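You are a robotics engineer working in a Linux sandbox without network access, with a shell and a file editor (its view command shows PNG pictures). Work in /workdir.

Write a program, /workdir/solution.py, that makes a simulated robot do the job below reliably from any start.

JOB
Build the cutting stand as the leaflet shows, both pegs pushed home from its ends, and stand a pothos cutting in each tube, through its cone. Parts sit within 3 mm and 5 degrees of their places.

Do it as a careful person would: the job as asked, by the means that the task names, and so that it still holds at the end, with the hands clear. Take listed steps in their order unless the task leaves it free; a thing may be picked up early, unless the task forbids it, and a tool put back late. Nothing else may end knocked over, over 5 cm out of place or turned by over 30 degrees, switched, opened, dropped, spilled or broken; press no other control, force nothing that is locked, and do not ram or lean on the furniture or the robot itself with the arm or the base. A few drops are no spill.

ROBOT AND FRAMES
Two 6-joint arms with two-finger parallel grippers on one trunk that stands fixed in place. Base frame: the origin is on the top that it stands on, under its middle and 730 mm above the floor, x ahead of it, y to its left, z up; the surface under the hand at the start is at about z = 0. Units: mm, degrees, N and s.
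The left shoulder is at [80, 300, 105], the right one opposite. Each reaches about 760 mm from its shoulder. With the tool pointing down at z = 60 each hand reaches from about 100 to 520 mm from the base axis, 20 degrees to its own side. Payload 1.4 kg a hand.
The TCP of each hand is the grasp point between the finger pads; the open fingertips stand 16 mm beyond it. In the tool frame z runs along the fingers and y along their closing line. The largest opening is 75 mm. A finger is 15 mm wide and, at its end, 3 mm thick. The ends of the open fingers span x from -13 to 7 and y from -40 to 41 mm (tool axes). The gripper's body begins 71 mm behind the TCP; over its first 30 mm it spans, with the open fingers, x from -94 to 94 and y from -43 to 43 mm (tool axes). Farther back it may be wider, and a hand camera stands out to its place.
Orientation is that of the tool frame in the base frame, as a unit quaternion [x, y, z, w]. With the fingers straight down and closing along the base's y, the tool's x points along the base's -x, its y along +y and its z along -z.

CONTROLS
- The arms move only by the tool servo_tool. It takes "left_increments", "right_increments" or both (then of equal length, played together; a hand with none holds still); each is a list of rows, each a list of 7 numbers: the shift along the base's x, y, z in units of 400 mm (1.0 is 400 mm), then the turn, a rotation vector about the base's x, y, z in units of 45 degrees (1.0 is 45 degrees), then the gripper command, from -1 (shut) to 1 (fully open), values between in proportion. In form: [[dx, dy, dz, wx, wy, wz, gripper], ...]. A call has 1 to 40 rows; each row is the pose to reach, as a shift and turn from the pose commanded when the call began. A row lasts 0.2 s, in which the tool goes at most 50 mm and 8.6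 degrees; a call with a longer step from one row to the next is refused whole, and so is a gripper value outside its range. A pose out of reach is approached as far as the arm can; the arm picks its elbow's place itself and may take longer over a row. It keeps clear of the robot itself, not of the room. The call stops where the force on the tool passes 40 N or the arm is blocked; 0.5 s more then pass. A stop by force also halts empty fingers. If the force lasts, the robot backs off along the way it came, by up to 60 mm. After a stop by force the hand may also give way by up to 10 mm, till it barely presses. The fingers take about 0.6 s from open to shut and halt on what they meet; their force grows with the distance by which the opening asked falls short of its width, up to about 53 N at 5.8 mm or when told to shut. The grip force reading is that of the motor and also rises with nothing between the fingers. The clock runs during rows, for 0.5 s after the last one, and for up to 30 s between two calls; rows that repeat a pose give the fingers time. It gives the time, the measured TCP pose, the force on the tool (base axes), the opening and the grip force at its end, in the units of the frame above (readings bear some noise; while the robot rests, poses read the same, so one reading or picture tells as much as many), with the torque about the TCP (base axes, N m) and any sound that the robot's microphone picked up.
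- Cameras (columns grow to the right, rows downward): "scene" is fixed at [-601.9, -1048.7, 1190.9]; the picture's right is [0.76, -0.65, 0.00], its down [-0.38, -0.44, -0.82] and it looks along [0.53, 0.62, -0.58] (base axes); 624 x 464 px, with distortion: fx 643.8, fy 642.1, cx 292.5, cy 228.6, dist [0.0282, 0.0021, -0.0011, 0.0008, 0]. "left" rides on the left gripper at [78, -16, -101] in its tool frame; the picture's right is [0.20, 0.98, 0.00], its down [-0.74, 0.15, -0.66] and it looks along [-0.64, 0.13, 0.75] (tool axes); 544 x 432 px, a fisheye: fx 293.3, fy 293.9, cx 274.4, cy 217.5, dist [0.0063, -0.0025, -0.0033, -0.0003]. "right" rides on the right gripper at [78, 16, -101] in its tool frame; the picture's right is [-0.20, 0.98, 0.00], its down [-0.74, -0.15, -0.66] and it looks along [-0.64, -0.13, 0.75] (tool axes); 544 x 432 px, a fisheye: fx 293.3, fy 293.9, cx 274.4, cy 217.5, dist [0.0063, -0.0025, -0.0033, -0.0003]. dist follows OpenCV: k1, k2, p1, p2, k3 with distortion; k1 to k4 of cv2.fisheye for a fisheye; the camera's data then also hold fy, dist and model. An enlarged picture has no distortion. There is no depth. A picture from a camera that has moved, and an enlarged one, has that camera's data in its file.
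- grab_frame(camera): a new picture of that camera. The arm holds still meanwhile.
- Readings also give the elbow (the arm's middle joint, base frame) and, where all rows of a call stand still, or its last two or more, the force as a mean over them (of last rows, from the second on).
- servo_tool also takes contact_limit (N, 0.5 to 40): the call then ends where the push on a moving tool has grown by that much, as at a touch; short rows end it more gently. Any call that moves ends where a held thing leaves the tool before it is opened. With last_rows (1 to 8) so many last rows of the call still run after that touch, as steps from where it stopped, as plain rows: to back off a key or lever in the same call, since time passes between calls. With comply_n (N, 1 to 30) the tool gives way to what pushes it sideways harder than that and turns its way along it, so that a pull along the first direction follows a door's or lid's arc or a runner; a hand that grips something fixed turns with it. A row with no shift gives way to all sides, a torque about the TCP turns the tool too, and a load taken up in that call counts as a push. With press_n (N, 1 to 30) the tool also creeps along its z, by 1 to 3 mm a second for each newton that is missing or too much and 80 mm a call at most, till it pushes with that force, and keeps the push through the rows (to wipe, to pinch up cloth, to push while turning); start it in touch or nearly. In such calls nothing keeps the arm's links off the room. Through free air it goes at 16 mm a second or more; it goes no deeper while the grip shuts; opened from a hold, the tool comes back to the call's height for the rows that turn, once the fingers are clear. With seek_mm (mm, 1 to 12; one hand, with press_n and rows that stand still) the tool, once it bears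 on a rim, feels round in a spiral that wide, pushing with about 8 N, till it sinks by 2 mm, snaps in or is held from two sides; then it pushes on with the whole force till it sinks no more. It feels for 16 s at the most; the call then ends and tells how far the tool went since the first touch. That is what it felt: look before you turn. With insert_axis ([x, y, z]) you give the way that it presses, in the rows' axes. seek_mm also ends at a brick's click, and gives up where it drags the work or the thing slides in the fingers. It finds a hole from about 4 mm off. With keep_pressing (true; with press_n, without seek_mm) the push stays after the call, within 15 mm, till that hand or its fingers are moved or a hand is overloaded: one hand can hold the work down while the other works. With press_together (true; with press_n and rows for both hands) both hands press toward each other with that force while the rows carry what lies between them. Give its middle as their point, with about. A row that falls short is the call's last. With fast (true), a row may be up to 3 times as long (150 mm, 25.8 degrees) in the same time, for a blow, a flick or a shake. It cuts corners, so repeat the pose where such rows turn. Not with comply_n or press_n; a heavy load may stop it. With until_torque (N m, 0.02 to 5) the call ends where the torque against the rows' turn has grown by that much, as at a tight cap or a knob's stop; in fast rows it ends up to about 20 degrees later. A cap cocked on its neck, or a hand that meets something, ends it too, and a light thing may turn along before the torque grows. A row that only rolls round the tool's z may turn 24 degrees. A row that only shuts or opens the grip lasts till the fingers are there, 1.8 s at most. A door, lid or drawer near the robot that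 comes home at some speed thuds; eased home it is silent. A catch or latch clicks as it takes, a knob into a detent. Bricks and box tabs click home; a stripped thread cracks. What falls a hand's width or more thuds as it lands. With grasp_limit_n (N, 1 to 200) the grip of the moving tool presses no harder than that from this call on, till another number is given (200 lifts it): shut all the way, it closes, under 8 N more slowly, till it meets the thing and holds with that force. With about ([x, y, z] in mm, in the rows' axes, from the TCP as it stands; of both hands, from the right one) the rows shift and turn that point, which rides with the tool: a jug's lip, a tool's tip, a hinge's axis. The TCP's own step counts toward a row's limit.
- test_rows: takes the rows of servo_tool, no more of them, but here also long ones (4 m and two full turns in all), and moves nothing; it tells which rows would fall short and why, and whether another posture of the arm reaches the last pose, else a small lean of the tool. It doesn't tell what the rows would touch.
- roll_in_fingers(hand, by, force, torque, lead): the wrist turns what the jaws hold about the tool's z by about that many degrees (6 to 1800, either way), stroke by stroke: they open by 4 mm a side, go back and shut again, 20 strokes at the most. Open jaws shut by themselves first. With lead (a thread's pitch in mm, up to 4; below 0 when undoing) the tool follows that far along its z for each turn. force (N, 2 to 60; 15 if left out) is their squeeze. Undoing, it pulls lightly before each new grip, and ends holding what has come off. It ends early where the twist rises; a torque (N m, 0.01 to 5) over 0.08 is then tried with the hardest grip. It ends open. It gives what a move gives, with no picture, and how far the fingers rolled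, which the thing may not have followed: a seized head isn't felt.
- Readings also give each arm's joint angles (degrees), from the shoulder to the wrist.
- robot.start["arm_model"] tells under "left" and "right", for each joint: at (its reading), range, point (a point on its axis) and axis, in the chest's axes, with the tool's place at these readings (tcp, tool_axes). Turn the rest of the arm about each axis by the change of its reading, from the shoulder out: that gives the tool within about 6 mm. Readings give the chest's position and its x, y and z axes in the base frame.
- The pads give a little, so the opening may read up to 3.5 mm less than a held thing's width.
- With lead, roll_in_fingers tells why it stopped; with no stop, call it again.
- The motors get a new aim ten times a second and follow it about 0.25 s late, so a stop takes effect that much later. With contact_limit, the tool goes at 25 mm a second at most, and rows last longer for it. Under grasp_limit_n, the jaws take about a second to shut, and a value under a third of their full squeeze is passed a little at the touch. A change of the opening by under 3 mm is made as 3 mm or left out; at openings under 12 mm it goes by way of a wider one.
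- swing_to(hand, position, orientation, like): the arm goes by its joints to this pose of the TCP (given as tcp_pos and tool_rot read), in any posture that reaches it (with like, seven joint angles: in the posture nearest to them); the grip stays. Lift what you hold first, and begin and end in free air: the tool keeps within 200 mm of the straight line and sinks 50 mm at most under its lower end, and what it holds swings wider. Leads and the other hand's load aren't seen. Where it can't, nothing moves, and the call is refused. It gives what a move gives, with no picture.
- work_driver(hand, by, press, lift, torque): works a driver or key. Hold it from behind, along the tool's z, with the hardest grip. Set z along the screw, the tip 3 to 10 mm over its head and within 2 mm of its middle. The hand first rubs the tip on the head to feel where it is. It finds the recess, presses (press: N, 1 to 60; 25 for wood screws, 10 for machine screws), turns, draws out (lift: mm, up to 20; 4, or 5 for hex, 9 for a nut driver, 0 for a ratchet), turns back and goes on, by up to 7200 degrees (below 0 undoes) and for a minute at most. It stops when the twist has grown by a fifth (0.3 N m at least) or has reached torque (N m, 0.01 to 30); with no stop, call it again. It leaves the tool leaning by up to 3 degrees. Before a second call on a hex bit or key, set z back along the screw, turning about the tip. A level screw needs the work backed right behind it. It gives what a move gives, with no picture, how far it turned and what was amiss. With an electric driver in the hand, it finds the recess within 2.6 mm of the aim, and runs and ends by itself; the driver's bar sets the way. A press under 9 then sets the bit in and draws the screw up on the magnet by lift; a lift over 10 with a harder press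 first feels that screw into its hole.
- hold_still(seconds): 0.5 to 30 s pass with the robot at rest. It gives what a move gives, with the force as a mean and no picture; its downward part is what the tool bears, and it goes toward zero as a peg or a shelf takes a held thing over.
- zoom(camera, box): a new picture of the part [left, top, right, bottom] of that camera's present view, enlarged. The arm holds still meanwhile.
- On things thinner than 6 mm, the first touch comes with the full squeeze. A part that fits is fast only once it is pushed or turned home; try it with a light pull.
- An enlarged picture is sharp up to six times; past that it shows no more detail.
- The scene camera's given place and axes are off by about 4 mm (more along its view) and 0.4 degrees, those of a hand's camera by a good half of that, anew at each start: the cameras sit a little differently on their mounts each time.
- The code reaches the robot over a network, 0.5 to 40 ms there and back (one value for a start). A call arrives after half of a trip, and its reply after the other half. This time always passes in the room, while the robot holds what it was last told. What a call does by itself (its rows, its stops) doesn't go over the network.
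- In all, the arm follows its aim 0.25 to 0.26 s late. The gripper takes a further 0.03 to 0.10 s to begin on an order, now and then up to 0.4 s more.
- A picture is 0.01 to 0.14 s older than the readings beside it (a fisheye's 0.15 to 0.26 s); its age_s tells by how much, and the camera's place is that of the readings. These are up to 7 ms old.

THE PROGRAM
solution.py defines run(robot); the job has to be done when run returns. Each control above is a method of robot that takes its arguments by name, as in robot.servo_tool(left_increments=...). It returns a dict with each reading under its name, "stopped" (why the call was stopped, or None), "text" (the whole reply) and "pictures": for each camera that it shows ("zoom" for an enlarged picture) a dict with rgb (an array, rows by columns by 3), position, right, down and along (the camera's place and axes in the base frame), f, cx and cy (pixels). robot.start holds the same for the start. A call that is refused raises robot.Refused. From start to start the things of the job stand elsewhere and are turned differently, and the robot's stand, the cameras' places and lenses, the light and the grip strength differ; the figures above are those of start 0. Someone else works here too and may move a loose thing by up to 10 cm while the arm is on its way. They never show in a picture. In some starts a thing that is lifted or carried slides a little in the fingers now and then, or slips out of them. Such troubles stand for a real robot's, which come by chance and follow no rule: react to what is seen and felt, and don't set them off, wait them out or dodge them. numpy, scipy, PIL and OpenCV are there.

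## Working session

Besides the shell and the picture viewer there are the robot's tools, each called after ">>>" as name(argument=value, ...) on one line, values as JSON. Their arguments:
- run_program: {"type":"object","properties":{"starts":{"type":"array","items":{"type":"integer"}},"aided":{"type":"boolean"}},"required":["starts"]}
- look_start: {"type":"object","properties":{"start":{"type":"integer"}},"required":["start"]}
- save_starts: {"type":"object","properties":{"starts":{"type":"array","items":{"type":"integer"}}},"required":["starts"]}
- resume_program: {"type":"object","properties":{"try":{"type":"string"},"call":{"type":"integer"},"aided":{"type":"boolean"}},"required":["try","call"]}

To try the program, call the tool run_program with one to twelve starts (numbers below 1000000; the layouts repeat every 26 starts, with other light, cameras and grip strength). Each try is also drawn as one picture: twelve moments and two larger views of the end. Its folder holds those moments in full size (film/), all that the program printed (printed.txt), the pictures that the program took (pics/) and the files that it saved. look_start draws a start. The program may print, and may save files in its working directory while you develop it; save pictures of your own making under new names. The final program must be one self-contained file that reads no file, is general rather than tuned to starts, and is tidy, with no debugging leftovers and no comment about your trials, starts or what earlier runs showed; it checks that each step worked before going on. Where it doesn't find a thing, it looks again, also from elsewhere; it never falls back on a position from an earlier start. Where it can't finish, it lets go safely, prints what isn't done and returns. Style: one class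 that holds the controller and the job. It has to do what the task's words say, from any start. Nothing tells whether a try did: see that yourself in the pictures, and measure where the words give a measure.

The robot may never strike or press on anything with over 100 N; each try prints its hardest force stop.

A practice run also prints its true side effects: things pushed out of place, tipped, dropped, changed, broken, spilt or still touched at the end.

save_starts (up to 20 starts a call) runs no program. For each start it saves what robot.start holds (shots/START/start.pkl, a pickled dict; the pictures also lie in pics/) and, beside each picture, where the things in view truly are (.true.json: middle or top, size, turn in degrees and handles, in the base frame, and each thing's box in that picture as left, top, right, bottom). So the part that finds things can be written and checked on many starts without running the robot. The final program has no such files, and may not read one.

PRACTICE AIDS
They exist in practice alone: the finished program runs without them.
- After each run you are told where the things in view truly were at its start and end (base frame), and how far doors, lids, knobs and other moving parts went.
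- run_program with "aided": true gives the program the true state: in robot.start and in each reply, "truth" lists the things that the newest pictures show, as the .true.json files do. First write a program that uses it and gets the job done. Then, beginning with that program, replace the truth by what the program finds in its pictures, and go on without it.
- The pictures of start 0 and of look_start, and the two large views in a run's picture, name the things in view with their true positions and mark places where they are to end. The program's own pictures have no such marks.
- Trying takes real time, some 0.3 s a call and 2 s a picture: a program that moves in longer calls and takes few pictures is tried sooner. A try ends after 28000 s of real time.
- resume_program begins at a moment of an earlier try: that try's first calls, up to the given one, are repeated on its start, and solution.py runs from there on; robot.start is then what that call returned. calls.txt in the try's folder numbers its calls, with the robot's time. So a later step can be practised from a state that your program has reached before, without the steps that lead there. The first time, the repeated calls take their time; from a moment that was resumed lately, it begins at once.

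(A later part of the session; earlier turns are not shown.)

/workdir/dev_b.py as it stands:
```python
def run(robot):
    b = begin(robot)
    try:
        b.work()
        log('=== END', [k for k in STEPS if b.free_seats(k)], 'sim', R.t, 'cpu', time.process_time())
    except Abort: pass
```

```bash
cd /workdir; wc -l core.py dev.py dev_b.py
```

```text
  2113 core.py
   121 dev.py
     6 dev_b.py
  2240 total
```

```bash
cd /workdir; sed -n 1,520p core.py
```

```text
"""Builds the cutting stand of the leaflet and stands a pothos cutting in each tube.

Lengths are in mm, angles in degrees, poses are 4 x 4 matrices in the base frame.
"""
from types import SimpleNamespace as Record

import cv2
import numpy as np
from scipy.spatial.transform import Rotation

# ---------------------------------------------------------------- poses


def shift(x=0.0, y=0.0, z=0.0):
    x, y, z = np.broadcast_arrays(x, y, z)
    T = np.tile(np.eye(4), x.shape + (1, 1))
    T[..., 0, 3], T[..., 1, 3], T[..., 2, 3] = x, y, z
    return T


def turn(axis, angle):
    a = np.radians(angle)
    i, j = {'x': (1, 2), 'y': (2, 0), 'z': (0, 1)}[axis]
    T = np.tile(np.eye(4), np.shape(a) + (1, 1))
    T[..., i, i] = T[..., j, j] = np.cos(a)
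    T[..., j, i] = np.sin(a)
    T[..., i, j] = -np.sin(a)
    return T


def flat(x, y, yaw=0.0):
    return shift(x, y) @ turn('z', yaw)


def yaw_of(T):
    return np.degrees(np.arctan2(T[..., 1, 0], T[..., 0, 0]))


def inverse(T):
    out = T.copy()
    out[..., :3, :3] = np.swapaxes(T[..., :3, :3], -1, -2)
    out[..., :3, 3:] = -out[..., :3, :3] @ T[..., :3, 3:]
    return out


def apply(T, points):
    points = np.asarray(points, float)
    if points.ndim == 1:
        return T[..., :3, :3] @ points + T[..., :3, 3]
    return points @ np.swapaxes(T[..., :3, :3], -1, -2) + T[..., None, :3, 3]


def twist(d):
    """The pose for a shift and a rotation vector."""
    d = np.asarray(d, float)
    T = shift(d[..., 0], d[..., 1], d[..., 2])
    T[..., :3, :3] = Rotation.from_rotvec(np.radians(d[..., 3:])).as_matrix()
    return T


def untwist(T):
    return np.concatenate([T[..., :3, 3], np.degrees(Rotation.from_matrix(T[..., :3, :3]).as_rotvec())], -1)


def axes(x, y, z, origin=(0, 0, 0)):
    u, _, v = np.linalg.svd(np.array([x, y, z], float).T)
    T = shift(*origin)
    T[:3, :3] = u @ v
    return T


def norm(v):
    return np.linalg.norm(v, axis=-1)


def unit(v):
    return v / np.maximum(norm(v), 1e-9)[..., None]


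def grid(*ranges):
    return np.stack(np.meshgrid(*ranges, indexing='ij'), -1).reshape(-1, len(ranges))


def span(limit, step):
    return np.arange(-int(limit / step), int(limit / step) + 1) * float(step)


# ---------------------------------------------------------------- solids


def box(centre, size, rounding=0.0):
    """A box whose upright edges may be rounded, as far as a cylinder."""
    return Record(T=shift(*centre), half=np.array(size, float) / 2, rounding=rounding)


def drum(z0, z1, radius):
    return box((0, 0, (z0 + z1) / 2), (2 * radius, 2 * radius, z1 - z0), radius)


def rod(a, b, radius):
    a, b = np.array(a, float), np.array(b, float)
    z = unit(b - a)
    x = unit(np.cross(z, np.eye(3)[np.argmin(abs(z))]))
    return moved([drum(0, norm(b - a), radius)], axes(x, np.cross(z, x), z, a))[0]


def moved(solids, T, grow=0.0):
    return [Record(T=T @ s.T, half=s.half + grow, rounding=max(s.rounding + grow, 0) if s.rounding else 0) for s in solids]


def corners(solids):
    return np.vstack([apply(s.T, grid((-1, 1), (-1, 1), (-1, 1)) * s.half) for s in solids])


def distance(solid, points):
    p = abs((points - solid.T[:3, 3]) @ solid.T[:3, :3]) - solid.half
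    x, y, z = p[:, 0] + solid.rounding, p[:, 1] + solid.rounding, p[:, 2]
    side = np.hypot(np.maximum(x, 0), np.maximum(y, 0)) + np.minimum(np.maximum(x, y), 0) - solid.rounding
    return np.hypot(np.maximum(side, 0), np.maximum(z, 0)) + np.minimum(np.maximum(side, z), 0)


def balls(solids, step, margin=0.0):
    """Spheres (x, y, z, radius) that fill solids."""
    out = []
    for s in solids:
        r = min(s.half.min(), step)
        p = grid(*[np.linspace(r - h, h - r, int(np.ceil(2 * (h - r) / (1.5 * step) - 1e-6)) + 1) for h in s.half])
        if s.rounding > r:
            core = np.clip(p[:, :2], s.rounding - s.half[:2], s.half[:2] - s.rounding)
            p[:, :2] = core + unit(p[:, :2] - core) * np.minimum(norm(p[:, :2] - core), s.rounding - r)[:, None]
        out.append(np.c_[apply(s.T, p), np.full(len(p), r + margin)])
    return np.vstack(out)


def free_share(eye, points, solids):
    """The share of the way from the eye to each point that lies before the first solid."""
    out = np.ones(len(points))
    for s in solids:
        e = (eye - s.T[:3, 3]) @ s.T[:3, :3]
        d = (points - eye) @ s.T[:3, :3] + 1e-9
        a, b = (-s.half - e) / d, (s.half - e) / d
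        near, far = np.minimum(a, b).max(1), np.maximum(a, b).min(1)
        if s.rounding >= s.half[:2].max():
            dd, de = (d[:, :2] ** 2).sum(1), d[:, :2] @ e[:2]
            root = np.sqrt(np.maximum(de ** 2 - dd * (e[:2] @ e[:2] - s.rounding ** 2), 0))
            near, far = np.maximum(near, (-de - root) / dd), np.minimum(far, (root - de) / dd)
        out = np.where((near < far) & (far > 0), np.minimum(out, near), out)
    return out


def hidden(eye, points, solids):
    return free_share(eye, points, solids) < 1


# ---------------------------------------------------------------- the arms

SIDE = {'left': 1, 'right': -1}
OTHER = {'left': 'right', 'right': 'left'}
LOW = np.array([-148, -88, 2, -88, -88, -118.0])
HIGH = np.array([148, 118, 175, 88, 88, 118.0])
FULL_OPENING = 75.0
FINGER = np.array([(16, -8), (8, -15), (-6, -29), (-20, -44), (-32, -59), (-48, -95), (-60, -95)], float)
LINKS = [
    [drum(-105, 0, 42), box((15, 0, 0), (80, 76, 76))],
    [drum(55, 230, 36), box((-15, 0, 255), (125, 96, 130))],
    [box((-52, 0, 125), (70, 56, 190)), box((-60, 0, 245), (66, 72, 66))],
    [box((-66, 0, 74), (72, 66, 70)), box((0, 0, 30), (64, 64, 30))],
]
POLE = [drum(0, 45, 54), rod((0, 0, 40), (-8, 0, 110), 36), rod((0, 0, 90), (-130, 0, 800), 26)]

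WALL = [box((200, 0, 400), (400, 3000, 800))]
# Where things may stand that have not been found: low ones anywhere, tall ones at the back.
LOW_THINGS = [box((400, 0, 55), (1200, 2400, 110))]
TALL_THINGS = moved([box((150, 0, 150), (300, 2400, 300))], shift(x=425) @ turn('y', 30))

# What calibration finds for an arm: joint zeros, the camera on its mount, the foot, sag per N m, play.
ZEROS, MOUNT, FOOT, SAG, PLAY = slice(0, 6), slice(6, 12), slice(12, 18), slice(18, 22), 22
ERROR_MEAN = np.r_[np.zeros(18), 0.065, 0.1, 0.45, 1.25, 0.14]
ERROR_SPREAD = np.r_[1, 1, 1, 1.5, 1.5, 4, 2.5, 2.5, 2.5, 0.25, 0.25, 0.25, 0.7, 0.7, 0.7, 0.6, 0.6, 1e-3, 0.03, 0.08, 0.15, 0.4, 0.03]

# The joints stick within about this many degrees of their aim; a fading shake of the aim centres them on it.
FRICTION = np.array([0.5, 0.75, 0.85, 0.75, 0.6, 0.5])
SHAKE = FRICTION * (1, -1, 1, -1, 1, 1)
FADING, GENTLE = np.r_[np.linspace(3, 0.8, 16), 0], np.r_[np.full(10, 1.5), 1.2, 0.8, 0]
# Degrees that each joint gives way per N m.
GIVE = np.array([0.72, 0.78, 0.82, 6.2, 7.0, 5.7])


def frames(foot, a):
    """The frames of the turret, upper arm, forearm, wrist and tool for joint angles a."""
    turret = foot @ shift(z=105) @ turn('z', a[..., 0])
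    upper = turret @ shift(x=20) @ turn('y', a[..., 1])
    fore = upper @ shift(z=264) @ turn('y', a[..., 2])
    wrist = fore @ shift(-60, 0, 245) @ turn('y', a[..., 3])
    tool = wrist @ shift(z=74) @ turn('x', a[..., 4]) @ turn('z', a[..., 5]) @ shift(44, 0, 166.3)
    return turret, upper, fore, wrist, tool


def joints_for(foot, T):
    """The joint angles for tool poses; not a number beyond reach."""
    T = inverse(foot) @ T
    w = apply(T, (-44, 0, -166.3))
    yaw = np.degrees(np.arctan2(w[..., 1], w[..., 0]))
    M = turn('z', -yaw) @ T
    pitch = np.arctan2(M[..., 0, 2], M[..., 2, 2]) % (2 * np.pi)
    out, up = norm(w[..., :2]) - 20 - 74 * np.sin(pitch), w[..., 2] - 105 - 74 * np.cos(pitch)
    fore = np.hypot(245, 60)
    cosine = (out ** 2 + up ** 2 - 264 ** 2 - fore ** 2) / (2 * 264 * fore)
    bend = np.arccos(np.where(abs(cosine) <= 1, cosine, np.nan))
    shoulder = np.arctan2(out, up) - np.arctan2(fore * np.sin(bend), 264 + fore * np.cos(bend))
    elbow = bend + np.arctan2(60, 245)
    return np.degrees(np.stack([np.radians(yaw), shoulder, elbow, pitch - shoulder - elbow,
                                -np.arcsin(np.clip(M[..., 1, 2], -1, 1)), np.arctan2(M[..., 1, 0], M[..., 1, 1])], -1))


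def gravity_torques(a, payload=0.0):
    """N m on the shoulder, the elbow and the two wrist joints."""
    _, upper, fore, wrist, tool = frames(np.eye(4), a)
    masses = [(1.24, apply(upper, (0, 0, 132))), (0.85, apply(fore, (-30, 0, 122))), (0.46, apply(wrist, (-50, 0, 64))),
              (0.55, apply(tool, (-40, 0, -90))), (payload, tool[..., :3, 3])]
    hinges = [(f[..., :3, 3], f[..., :3, 1]) for f in (upper, fore, wrist)] + [(apply(wrist, (0, 0, 74)), wrist[..., :3, 0])]
    return np.stack([sum(0.00981 * m * ((c - p)[..., 0] * axis[..., 1] - (c - p)[..., 1] * axis[..., 0]) for m, c in masses[j:])
                     for j, (p, axis) in enumerate(hinges)], -1)


def joint_errors(errors, a, payload=0.0):
    """How far the links stand from what the motors read, without the play."""
    out = np.zeros(np.shape(a)) + errors[ZEROS]
    out[..., 1:5] += errors[SAG] * gravity_torques(a, payload)
    return out


def finger_thickness(z):
    return 3 + 0.35 * (16 - z)


def hand_solids(hand, opening, camera=True):
    out = [box((-43, 0, -73), (104, 88, 26)), moved([drum(-197, -85, 30)], shift(x=-44))[0], box((-85, 0, -98), (22, 34, 26))]
    for side in (-1, 1):
        out.append(box((-43, side * (opening / 2 + 14), -60), (104, 30, 24)))
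        for (z0, _), (z1, back) in zip(FINGER[:-2], FINGER[1:-1]):
            t = finger_thickness(z1)
            out.append(box(((back + 7) / 2, side * (opening + t) / 2, (z0 + z1) / 2), (7 - back, t, z0 - z1)))
    if camera:
        out += [box((83, -17 * SIDE[hand], -107), (30, 30, 30)), rod((-20, 0, -120), (80, -16 * SIDE[hand], -108), 7)]
    return out


def hand_balls(hand, opening):
    solids = hand_solids(hand, opening)
    out = [balls(solids[:3] + solids[-2:], 16, 4), balls([solids[3], solids[9]], 13, 2)]
    for z in (16, 10, 3, -5, -14, -24, -35, -47):
        back = np.interp(-z, -FINGER[:, 0], FINGER[:, 1])
        x = np.linspace(back, 7, int((7 - back) / 14) + 2)
        y = opening / 2 + finger_thickness(z)
        out.append(grid(x, (-y, -opening / 2, opening / 2, y), (z,), (0,)))
    return np.vstack(out)


def parked(hand):
    return np.array([70 * SIDE[hand], -8, 62, 75, 0, 0.0])


LINK_BALLS = [balls(link, 36, 9) for link in LINKS]

# ---------------------------------------------------------------- shapes
# A shape has sharp edges (points with tangents), round walls (a pose, and z0, r0, z1, r1 along its axis) and solids.


def line(a, b, trim=0.8):
    a, b = np.array(a, float), np.array(b, float)
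    s = np.arange(trim, norm(b - a) - trim + 1e-6, 0.7)
    return np.c_[a + s[:, None] * unit(b - a), np.tile(unit(b - a), (len(s), 1))]


def loop(points, trim=0.8):
    return np.vstack([line(a, b, trim) for a, b in zip(points, points[1:] + points[:1])])


def rectangle(x, y, z, length, width, trim=0.8):
    return loop([(x + i * length / 2, y + j * width / 2, z) for i, j in ((-1, -1), (1, -1), (1, 1), (-1, 1))], trim)


def circle(x, y, z, radius):
    t = np.linspace(0, 2 * np.pi, int(9 * radius), endpoint=False)
    return np.c_[x + radius * np.cos(t), y + radius * np.sin(t), z + 0 * t, -np.sin(t), np.cos(t), 0 * t]


def cuboid(solid, trim=1.5):
    """The twelve edges of a box."""
    out = []
    for k, along in enumerate(np.eye(3)):
        for p in grid(*[(0,) if j == k else (-1, 1) for j in range(3)]):
            out.append(line(apply(solid.T, (p - along) * solid.half), apply(solid.T, (p + along) * solid.half), trim))
    return np.vstack(out)


def shape(edges, solids, walls=(), level=None, tint=None, yaws=(0,), clear=False):
    """Level, tint and yaws tell how to find it from above: the height of its outline and its contrast to the table."""
    return Record(edges=np.vstack(edges), solids=solids, walls=[(np.eye(4), wall) for wall in walls],
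                  level=level, tint=tint, yaws=yaws, opaque=[] if clear else solids)


def moved_edges(edges, T):
    return np.c_[apply(T, edges[:, :3]), edges[:, 3:] @ T[:3, :3].T]


def joined(members):
    """One shape of several, each with its pose."""
    out = shape([moved_edges(form.edges, T) for form, T in members], [s for form, T in members for s in moved(form.solids, T)], yaws=CROSSWISE)
    out.walls = [(T @ W, wall) for form, T in members for W, wall in form.walls]
    out.opaque = [s for form, T in members for s in moved(form.opaque, T)]
    return out


def upright_shape():
    body, top, foot = box((0, 0, 46), (13.7, 53.5, 61.7)), box((0, 0, 94.5), (13.7, 29.3, 36.6)), box((0, 0, 8), (13.7, 29.3, 15.6))
    edges = np.vstack([cuboid(body), cuboid(top), cuboid(foot)])
    seam = (abs(abs(edges[:, 2] - 46) - 31) < 1.5) & (abs(edges[:, 1]) < 17) & (abs(edges[:, 5]) < 0.5)
    holes = [loop([(x, -5.6, 92.3), (x, 5.6, 92.3), (x, 5.6, 103.4), (x, -5.6, 103.4)]) for x in (-6.85, 6.85)]
    return shape([edges[~seam]] + holes, [body, top, foot], level=113, tint=WALNUT, yaws=np.arange(0, 180, 10))


def cone_shape():
    edges = [circle(0, 0, z, radius) for z, radius in ((0.2, 9.7), (12, 15.6), (21, 22), (29.5, 22), (30, 19))]
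    solids = [drum(21.1, 29.5, 21.7), drum(16.5, 21.1, 18.7), drum(12.1, 16.5, 15.6), drum(4, 12.1, 11), drum(0, 4, 9.6)]
    return shape(edges, solids, [(0, 9.7, 5, 11.4), (5, 11.4, 12, 11.4), (12, 15.6, 21, 22), (21, 22, 28.5, 22)], level=30, tint=WHITE)


def block_shape(size, tint, yaws, trim=4):
    solid = box((0, 0, size[2] / 2), size)
    return shape([cuboid(solid, trim)], [solid], level=size[2], tint=tint, yaws=yaws)


MORTISES = (-172, 172)
HOLES = (-108, -36, 36, 108)
SLOT_Y = -35
WALNUT, PINE, WHITE, GREEN = (0, 0.5, 0), (0.25, 0.6, 0), (0.6, 0, 0), (0, 0, 0.4)
CROSSWISE = np.arange(-150, -29, 3)
PEG = [box((-13.7, 0, 8.5), (18.4, 15.45, 16.3)), box((9.1, 0, 5.1), (27.2, 9.85, 8.4))]
LEAFLET = moved([box((0, 0, 150), (420, 2, 300))], shift(z=5) @ turn('x', -30))
STEM = 160
LEAF = shift(0, 17, 182) @ turn('x', -40)
CUTTING_OUTLINE = np.vstack([(0, 0, 0), (0, 0, STEM), apply(LEAF, [
    (0, 0, 0), (16, 0, 4), (23, 0, 18), (18, 0, 36), (0, 0, 62), (-18, 0, 36), (-23, 0, 18), (-16, 0, 4), (0, 0, 0)])])

SHAPES = {
    'board': shape([rectangle(0, 0, 24, 399.9, 96, 5), rectangle(0, SLOT_Y, 24, 70.8, 5.7)]
                   + [rectangle(x, 0, 24, 14.55, 30.55) for x in MORTISES] + [circle(x, 0, 24, 15.6) for x in HOLES],
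                   [box((0, 0, 12), (400, 96, 24))], level=24, tint=WALNUT, yaws=np.arange(-130, -49, 1.5)),
    'rail': shape([rectangle(0, 0, z, 399.9, 53.85, 5) for z in (15, 0.1)]
                  + [rectangle(x, 0, 15, 14.95, 30.95) for x in MORTISES] + [circle(x, 0, 15, 15.9) for x in HOLES],
                  [box((0, 0, 7.5), (400, 54, 15))], level=15, tint=WALNUT, yaws=np.arange(-180, 0, 1.5)),
    'upright': upright_shape(),
    'peg': shape([cuboid(s, 2) for s in PEG], PEG, level=9.3, tint=PINE, yaws=np.arange(0, 360, 10)),
    'plate': block_shape((69.6, 4.5, 32), PINE, CROSSWISE, 1.5),
    'tube': shape([circle(0, 0, z, radius) for z, radius in ((105, 15.05), (105, 12.7), (101.8, 15.05), (5, 12), (0.8, 13.6))],
                  [drum(0, 105, 15)], [(5, 15, 100, 15)], level=105, clear=True),
    'cone': cone_shape(),
    'cutting': shape([circle(0, 0, 0, 2.7)], [drum(0, STEM, 2.7), rod((0, 0, STEM), LEAF[:3, 3], 2.5)]
                     + moved([box((0, 0, 22), (44, 8, 40)), box((0, 0, 50), (20, 8, 20))], LEAF), [(0, 2.7, STEM, 2.7)]),
    'rack': block_shape((210, 64, 24), PINE, CROSSWISE),
    'block': block_shape((232, 52, 46), PINE, CROSSWISE),
    'carton': block_shape((122, 58, 186), GREEN, np.arange(-125, -54, 3)),
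    'leaflet': shape([cuboid(LEAFLET[0])], LEAFLET + [box((0, 76, 1), (420, 152, 2)), box((0, 110, 65), (420, 76, 130))],
                     level=5, tint=WHITE, yaws=np.arange(-114, -65, 1.5)),
}

# ---------------------------------------------------------------- the job


def part(anchors, yaws, leans, depths, width, opening, symmetry=1, lift=25, force=200, closed=0, roll=0, upright=90):
    """A family of grips on a part, as tool poses in its frame. An anchor (x, z, cost) is the point between the pads.

    Lift is how far the part is raised when taken, closed the opening that is asked for to hold it.
    A lean of more than upright costs more, as the hand's camera then sees little of the seat.
    """
    anchor, yaw, lean, depth = grid(np.arange(len(anchors)), yaws, leans, depths).T
    x, z, cost = np.array(anchors, float)[anchor.astype(int)].T
    cost = cost + depth / 8 + np.maximum(abs(lean) - upright, 0) / 15
    if closed:
        slant = np.radians(90 - abs(lean))
        depth = 16 + 7 * abs(np.tan(slant)) - (16 - depth) / np.cos(slant)
    grips = shift(x, 0, z) @ turn('y', roll) @ turn('z', yaw) @ turn('y', 180 - lean) @ shift(z=-depth)
    return Record(grips=grips, cost=cost, width=width, opening=opening, force=force, closed=closed,
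                  symmetry=turn('z', np.arange(0, 360, 360 / symmetry)), lift=lift)


ALONG_STEM = (-135, -120, -105, -90, -75, -60, 45, 60, 75, 90, 105, 120, 135)
# The first family of each kind is the usual one; the others serve in tight spots and for parts that have fallen over.
GRIPS = {
    'upright': [part([(0, 66, 0), (0, 84, 0.4), (0, 100, 1)], (90,), np.arange(-80, 81, 10), (0,), 14, 36, 2, lift=35),
                part([(0, 62, 0)], (0,), np.arange(-130, 131, 5), (10.5, 12.5, 15), 54, 75, 2)],
    'rail': [part([(0, 8, 0), (-35, 8, 1), (35, 8, 1), (-70, 8, 3), (70, 8, 3)], (0,), np.arange(-60, 61, 6), (6, 9, 12), 54, 75, 2)],
    'peg': [part([(-14, 9, 0), (-14, 12, 1)], (0, 180), np.arange(-70, 71, 7), (7, 9.5, 12), 16, 32),
            part([(-14, 9, 0.5)], (0, 180), np.arange(-180, 180, 9), (9.5, 12, 15), 16, 25),
            part([(0, 5, 1)], (90, 270), np.arange(-180, 180, 9), (9, 12, 15, 18), 46, 58),
            part([(6, 5, 1), (14, 5, 1.5)], (0, 180), np.arange(-70, 71, 7), (12, 14, 17), 10, 20)],
    'plate': [part([(0, 25, 0), (0, 28, 0.8)], (90,), np.arange(20, 65, 2), (4, 7, 10), 70, 75, lift=28),
              part([(0, 22, 1)], (90,), np.arange(-135, 136, 5), (8, 14, 16, 18), 70, 75, lift=28)],
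    'tube': [part([(0, 98, 0)], (0,), np.arange(-70, 81, 10), (1, 5), 30, 52, 24, force=25, upright=35),
             part([(0, 96, 0.5), (0, 70, 1)], (0,), np.arange(-130, 131, 10), (2, 7), 30, 42, 24, force=25)],
    'cone': [part([(0, 26, 0)], (0,), np.arange(-70, 81, 10), (0, 6), 44, 64, 24, force=25, upright=35),
             part([(0, 25, 1)], (0,), np.arange(-180, 180, 10), (3, 10, 14), 44, 54, 24, force=25)],
    'cutting': [part([(0, 142, 0), (0, 130, 0.6)], np.arange(0, 360, 15), ALONG_STEM, (4, 8, 11, 13.5), 5.4, 22, lift=30, closed=4.5),
                part([(0, z, 1 + abs(z - 130) / 50) for z in range(15, 160, 20)], np.arange(0, 360, 15), ALONG_STEM,
                     (9, 13.5), 5.4, 15, lift=30, closed=4.5)],
}
# One finger behind a peg's head and the other behind its tenon squeeze the peg home.
SQUEEZE = part([(-14, 9.5, 0), (-14, 11, 0.5), (-14, 12.5, 1)], (90, 270), np.arange(-42, 43, 6), (16,), 32, 70, roll=-6)


def entry(depth, push, slides=(), tilt=(0, 0), last=0, lookout=(0, 0, 0), foot=((0, 0, 0),), frame=np.eye(4), leeway=(2.5, 5)):
    """How a part goes into its seat: how deep, with what push, and how far short of it the hand lets go.

    A tight fit is begun tilted, so that one corner dips in, and slides over the rim through points (x, y, push along x, push along y).
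    The z of the frame is the way out. From the lookout, beside the way in, the hand measures both; the foot goes in first.
    It counts as seated where the pictures show its foot within the leeway, along the way and across it.
    """
    return Record(depth=depth, push=push, slides=np.array(slides, float), tilt=np.array(tilt, float), last=last,
                  lookout=shift(*lookout), foot=np.array(foot, float), frame=frame, leeway=leeway)


ENTRIES = {
    'upright': entry(15, 2.5, [(-2.5, -3.5, 0, 0), (2, -3.5, 2, 0), (0, -3.5, -0.8, 0), (0, -3.5, 0, 0), (0, 2, 0, 1.5)], (3, 3.5)),
    'rail': entry(36, 4.5, [(-2.5, -3.5, 0, 0), (6, -3.5, 2, 0), (-6, -3.5, -2, 0), (0, -3.5, 0, 0), (0, 5, 0, 2)], (0, -3.5),
                  foot=[(x, 0, 0) for x in MORTISES], leeway=(2.5, 6)),
    'peg': entry(27, 1.2, [(-2, 0, 0, 0), (2, 0, 2, 0), (0, 0, -0.8, 0)], (5, 0), 16, (0, 0, 10), [(22, 0, 4)],
                 axes((0, 1, 0), (0, 0, -1), (-1, 0, 0), (22, 0, 4)), (6, 5)),
    'plate': entry(10, 2, [(-2, -3.5, 0, 0), (3.5, -3.5, 1, 0), (0.5, -3.5, 0.5, 0), (0.5, 3.5, 0.5, 1)], (5, 2.5),
                   lookout=(0, -20, 0), frame=turn('z', 90)),
    'tube': entry(83, 1.2, leeway=(3, 6)),
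    'cone': entry(12, 1, leeway=(3, 5)),
    'cutting': entry(118, 0.2, last=2, foot=[(0, 0, 0), (0, 0, 92)], leeway=(12, 16)),
}
HOVER, FAIR_COST, DETOUR = 48, 11, 2
WEIGHTS = {'rail': 0.18, 'upright': 0.04, 'plate': 0.09, 'tube': 0.05}
ANY_YAW = turn('z', np.arange(0, 360, 15))
# How parts can lie when they have fallen over, those first that are the soonest put right.
TUMBLES = {
    'upright': [turn('y', 90)],
    'peg': [turn('x', 90), turn('x', -90), turn('y', -90), turn('x', 180)],
    'plate': [turn('x', -90), turn('x', 90)],
    'tube': [turn('y', 90)],
    'cone': [turn('y', 60), turn('y', 90), turn('x', 180)],
}


def rests(kind):
    """The poses in which a thing can rest on the origin, the proper one first."""
    out = [np.eye(4)]
    for R in TUMBLES.get(kind, ()):
        points = apply(R, SHAPES[kind].edges[:, :3])
        out.append(shift(*-(points.min(0) + points.max(0) * (1, 1, 0)) * (0.5, 0.5, 1)) @ R)
    return out


def lying(T):
    """How a cutting is set down: it keeps its roll and lies as low as it can."""
    roll = np.degrees(np.arctan2(T[2, 1], -T[2, 0]))
    poses = turn('y', np.arange(45, 135)) @ turn('z', -roll) @ shift(z=-STEM / 2)
    heights = apply(poses, CUTTING_OUTLINE)[..., 2]
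    i = (-heights.min(1)).argmin()
    return shift(z=5 - heights[i].min()) @ poses[i]


# The leaflet's steps, with the seats in the frame of the base board.
STEPS = {
    'upright': [shift(x, 0, 9) for x in MORTISES],
    'rail': [shift(z=86)],
    'peg': [turn('z', yaw) @ shift(-174.5, 0, 101) for yaw in (0, 180)],
    'plate': [shift(0, SLOT_Y, 14)],
    'tube': [shift(x, 0, 18) for x in HOLES],
    'cone': [shift(x, 0, 111) for x in HOLES],
    'cutting': [shift(x, 0, 23) for x in HOLES],
}

# What stands on the table: how many, and the least score and share of edges that tell one.
INVENTORY = {'board': (1, 0.3, 0.55), 'leaflet': (1, 0.25, 0.5), 'block': (1, 0.45, 0.35), 'carton': (1, 0.2, 0.45), 'rail': (1, 0.35, 0.6),
             'rack': (1, 0.28, 0.4), 'cone': (4, 0.55, 0.4), 'peg': (2, 0.45, 0.4), 'tube': (4, 0.25, 0.5), 'cutting': (4, 0, 0.5),
             'upright': (2, 0.25, 0.5), 'plate': (1, 0.25, 0.5)}
SOUGHT = list(INVENTORY)[1:-2]
IN_RACK = [('upright', shift(-75, 0, 7)), ('upright', shift(-15, 0, 7)), ('plate', shift(60, 0, 12))]

# ---------------------------------------------------------------- pictures

WIDE = (110, 10, 440, 290)
# How far a fit may stray from the expected pose, as a shift and a turn.
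STANDING, LOOSE, FALLEN = (5, 5, 1, 0.5, 0.5, 5), (5, 5, 1.2, 2, 2, 5), (6, 6, 6, 10, 10, 10)
SLIDING, SEATED = (2, 0.6, 2, 0.7, 2.5, 0.7), (1.5, 1.5, 1.5, 1.5, 1.5, 1.5)


def camera_pose(picture):
    return axes(picture['right'], picture['down'], picture['along'], picture['position'])


def lens_pixels(lens, X):
    """Where points of a camera's frame fall in its plain picture."""
    k = lens['dist']
    if lens['model'] == 'fisheye':
        angle = np.arctan2(norm(X[..., :2]), X[..., 2])
        xy = unit(X[..., :2]) * (angle * (1 + k[0] * angle ** 2 + k[1] * angle ** 4))[..., None]
    else:
        xy = X[..., :2] / np.maximum(X[..., 2:], 1)
        xy = xy * (1 + k[0] * (xy ** 2).sum(-1, keepdims=True))
    return xy * lens['f'] + (lens['cx'], lens['cy'])


def make_view(picture, C, blockers):
    image = cv2.GaussianBlur(picture['rgb'].astype(np.uint16) * 64, (0, 0), 0.8)
    return Record(image=image, f=picture['f'], C=C, centre=np.array([picture['cx'], picture['cy']]),
                  size=np.array(image.shape[1::-1]), blockers=blockers)


def tones(view):
    """How light, how warm and how green each pixel is."""
    r, g, b = cv2.split(cv2.log(view.image.astype(np.float32) / 64 + 10))
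    return cv2.merge([(r + g + b) / 3, r - b, g - np.maximum(r, b)])
```

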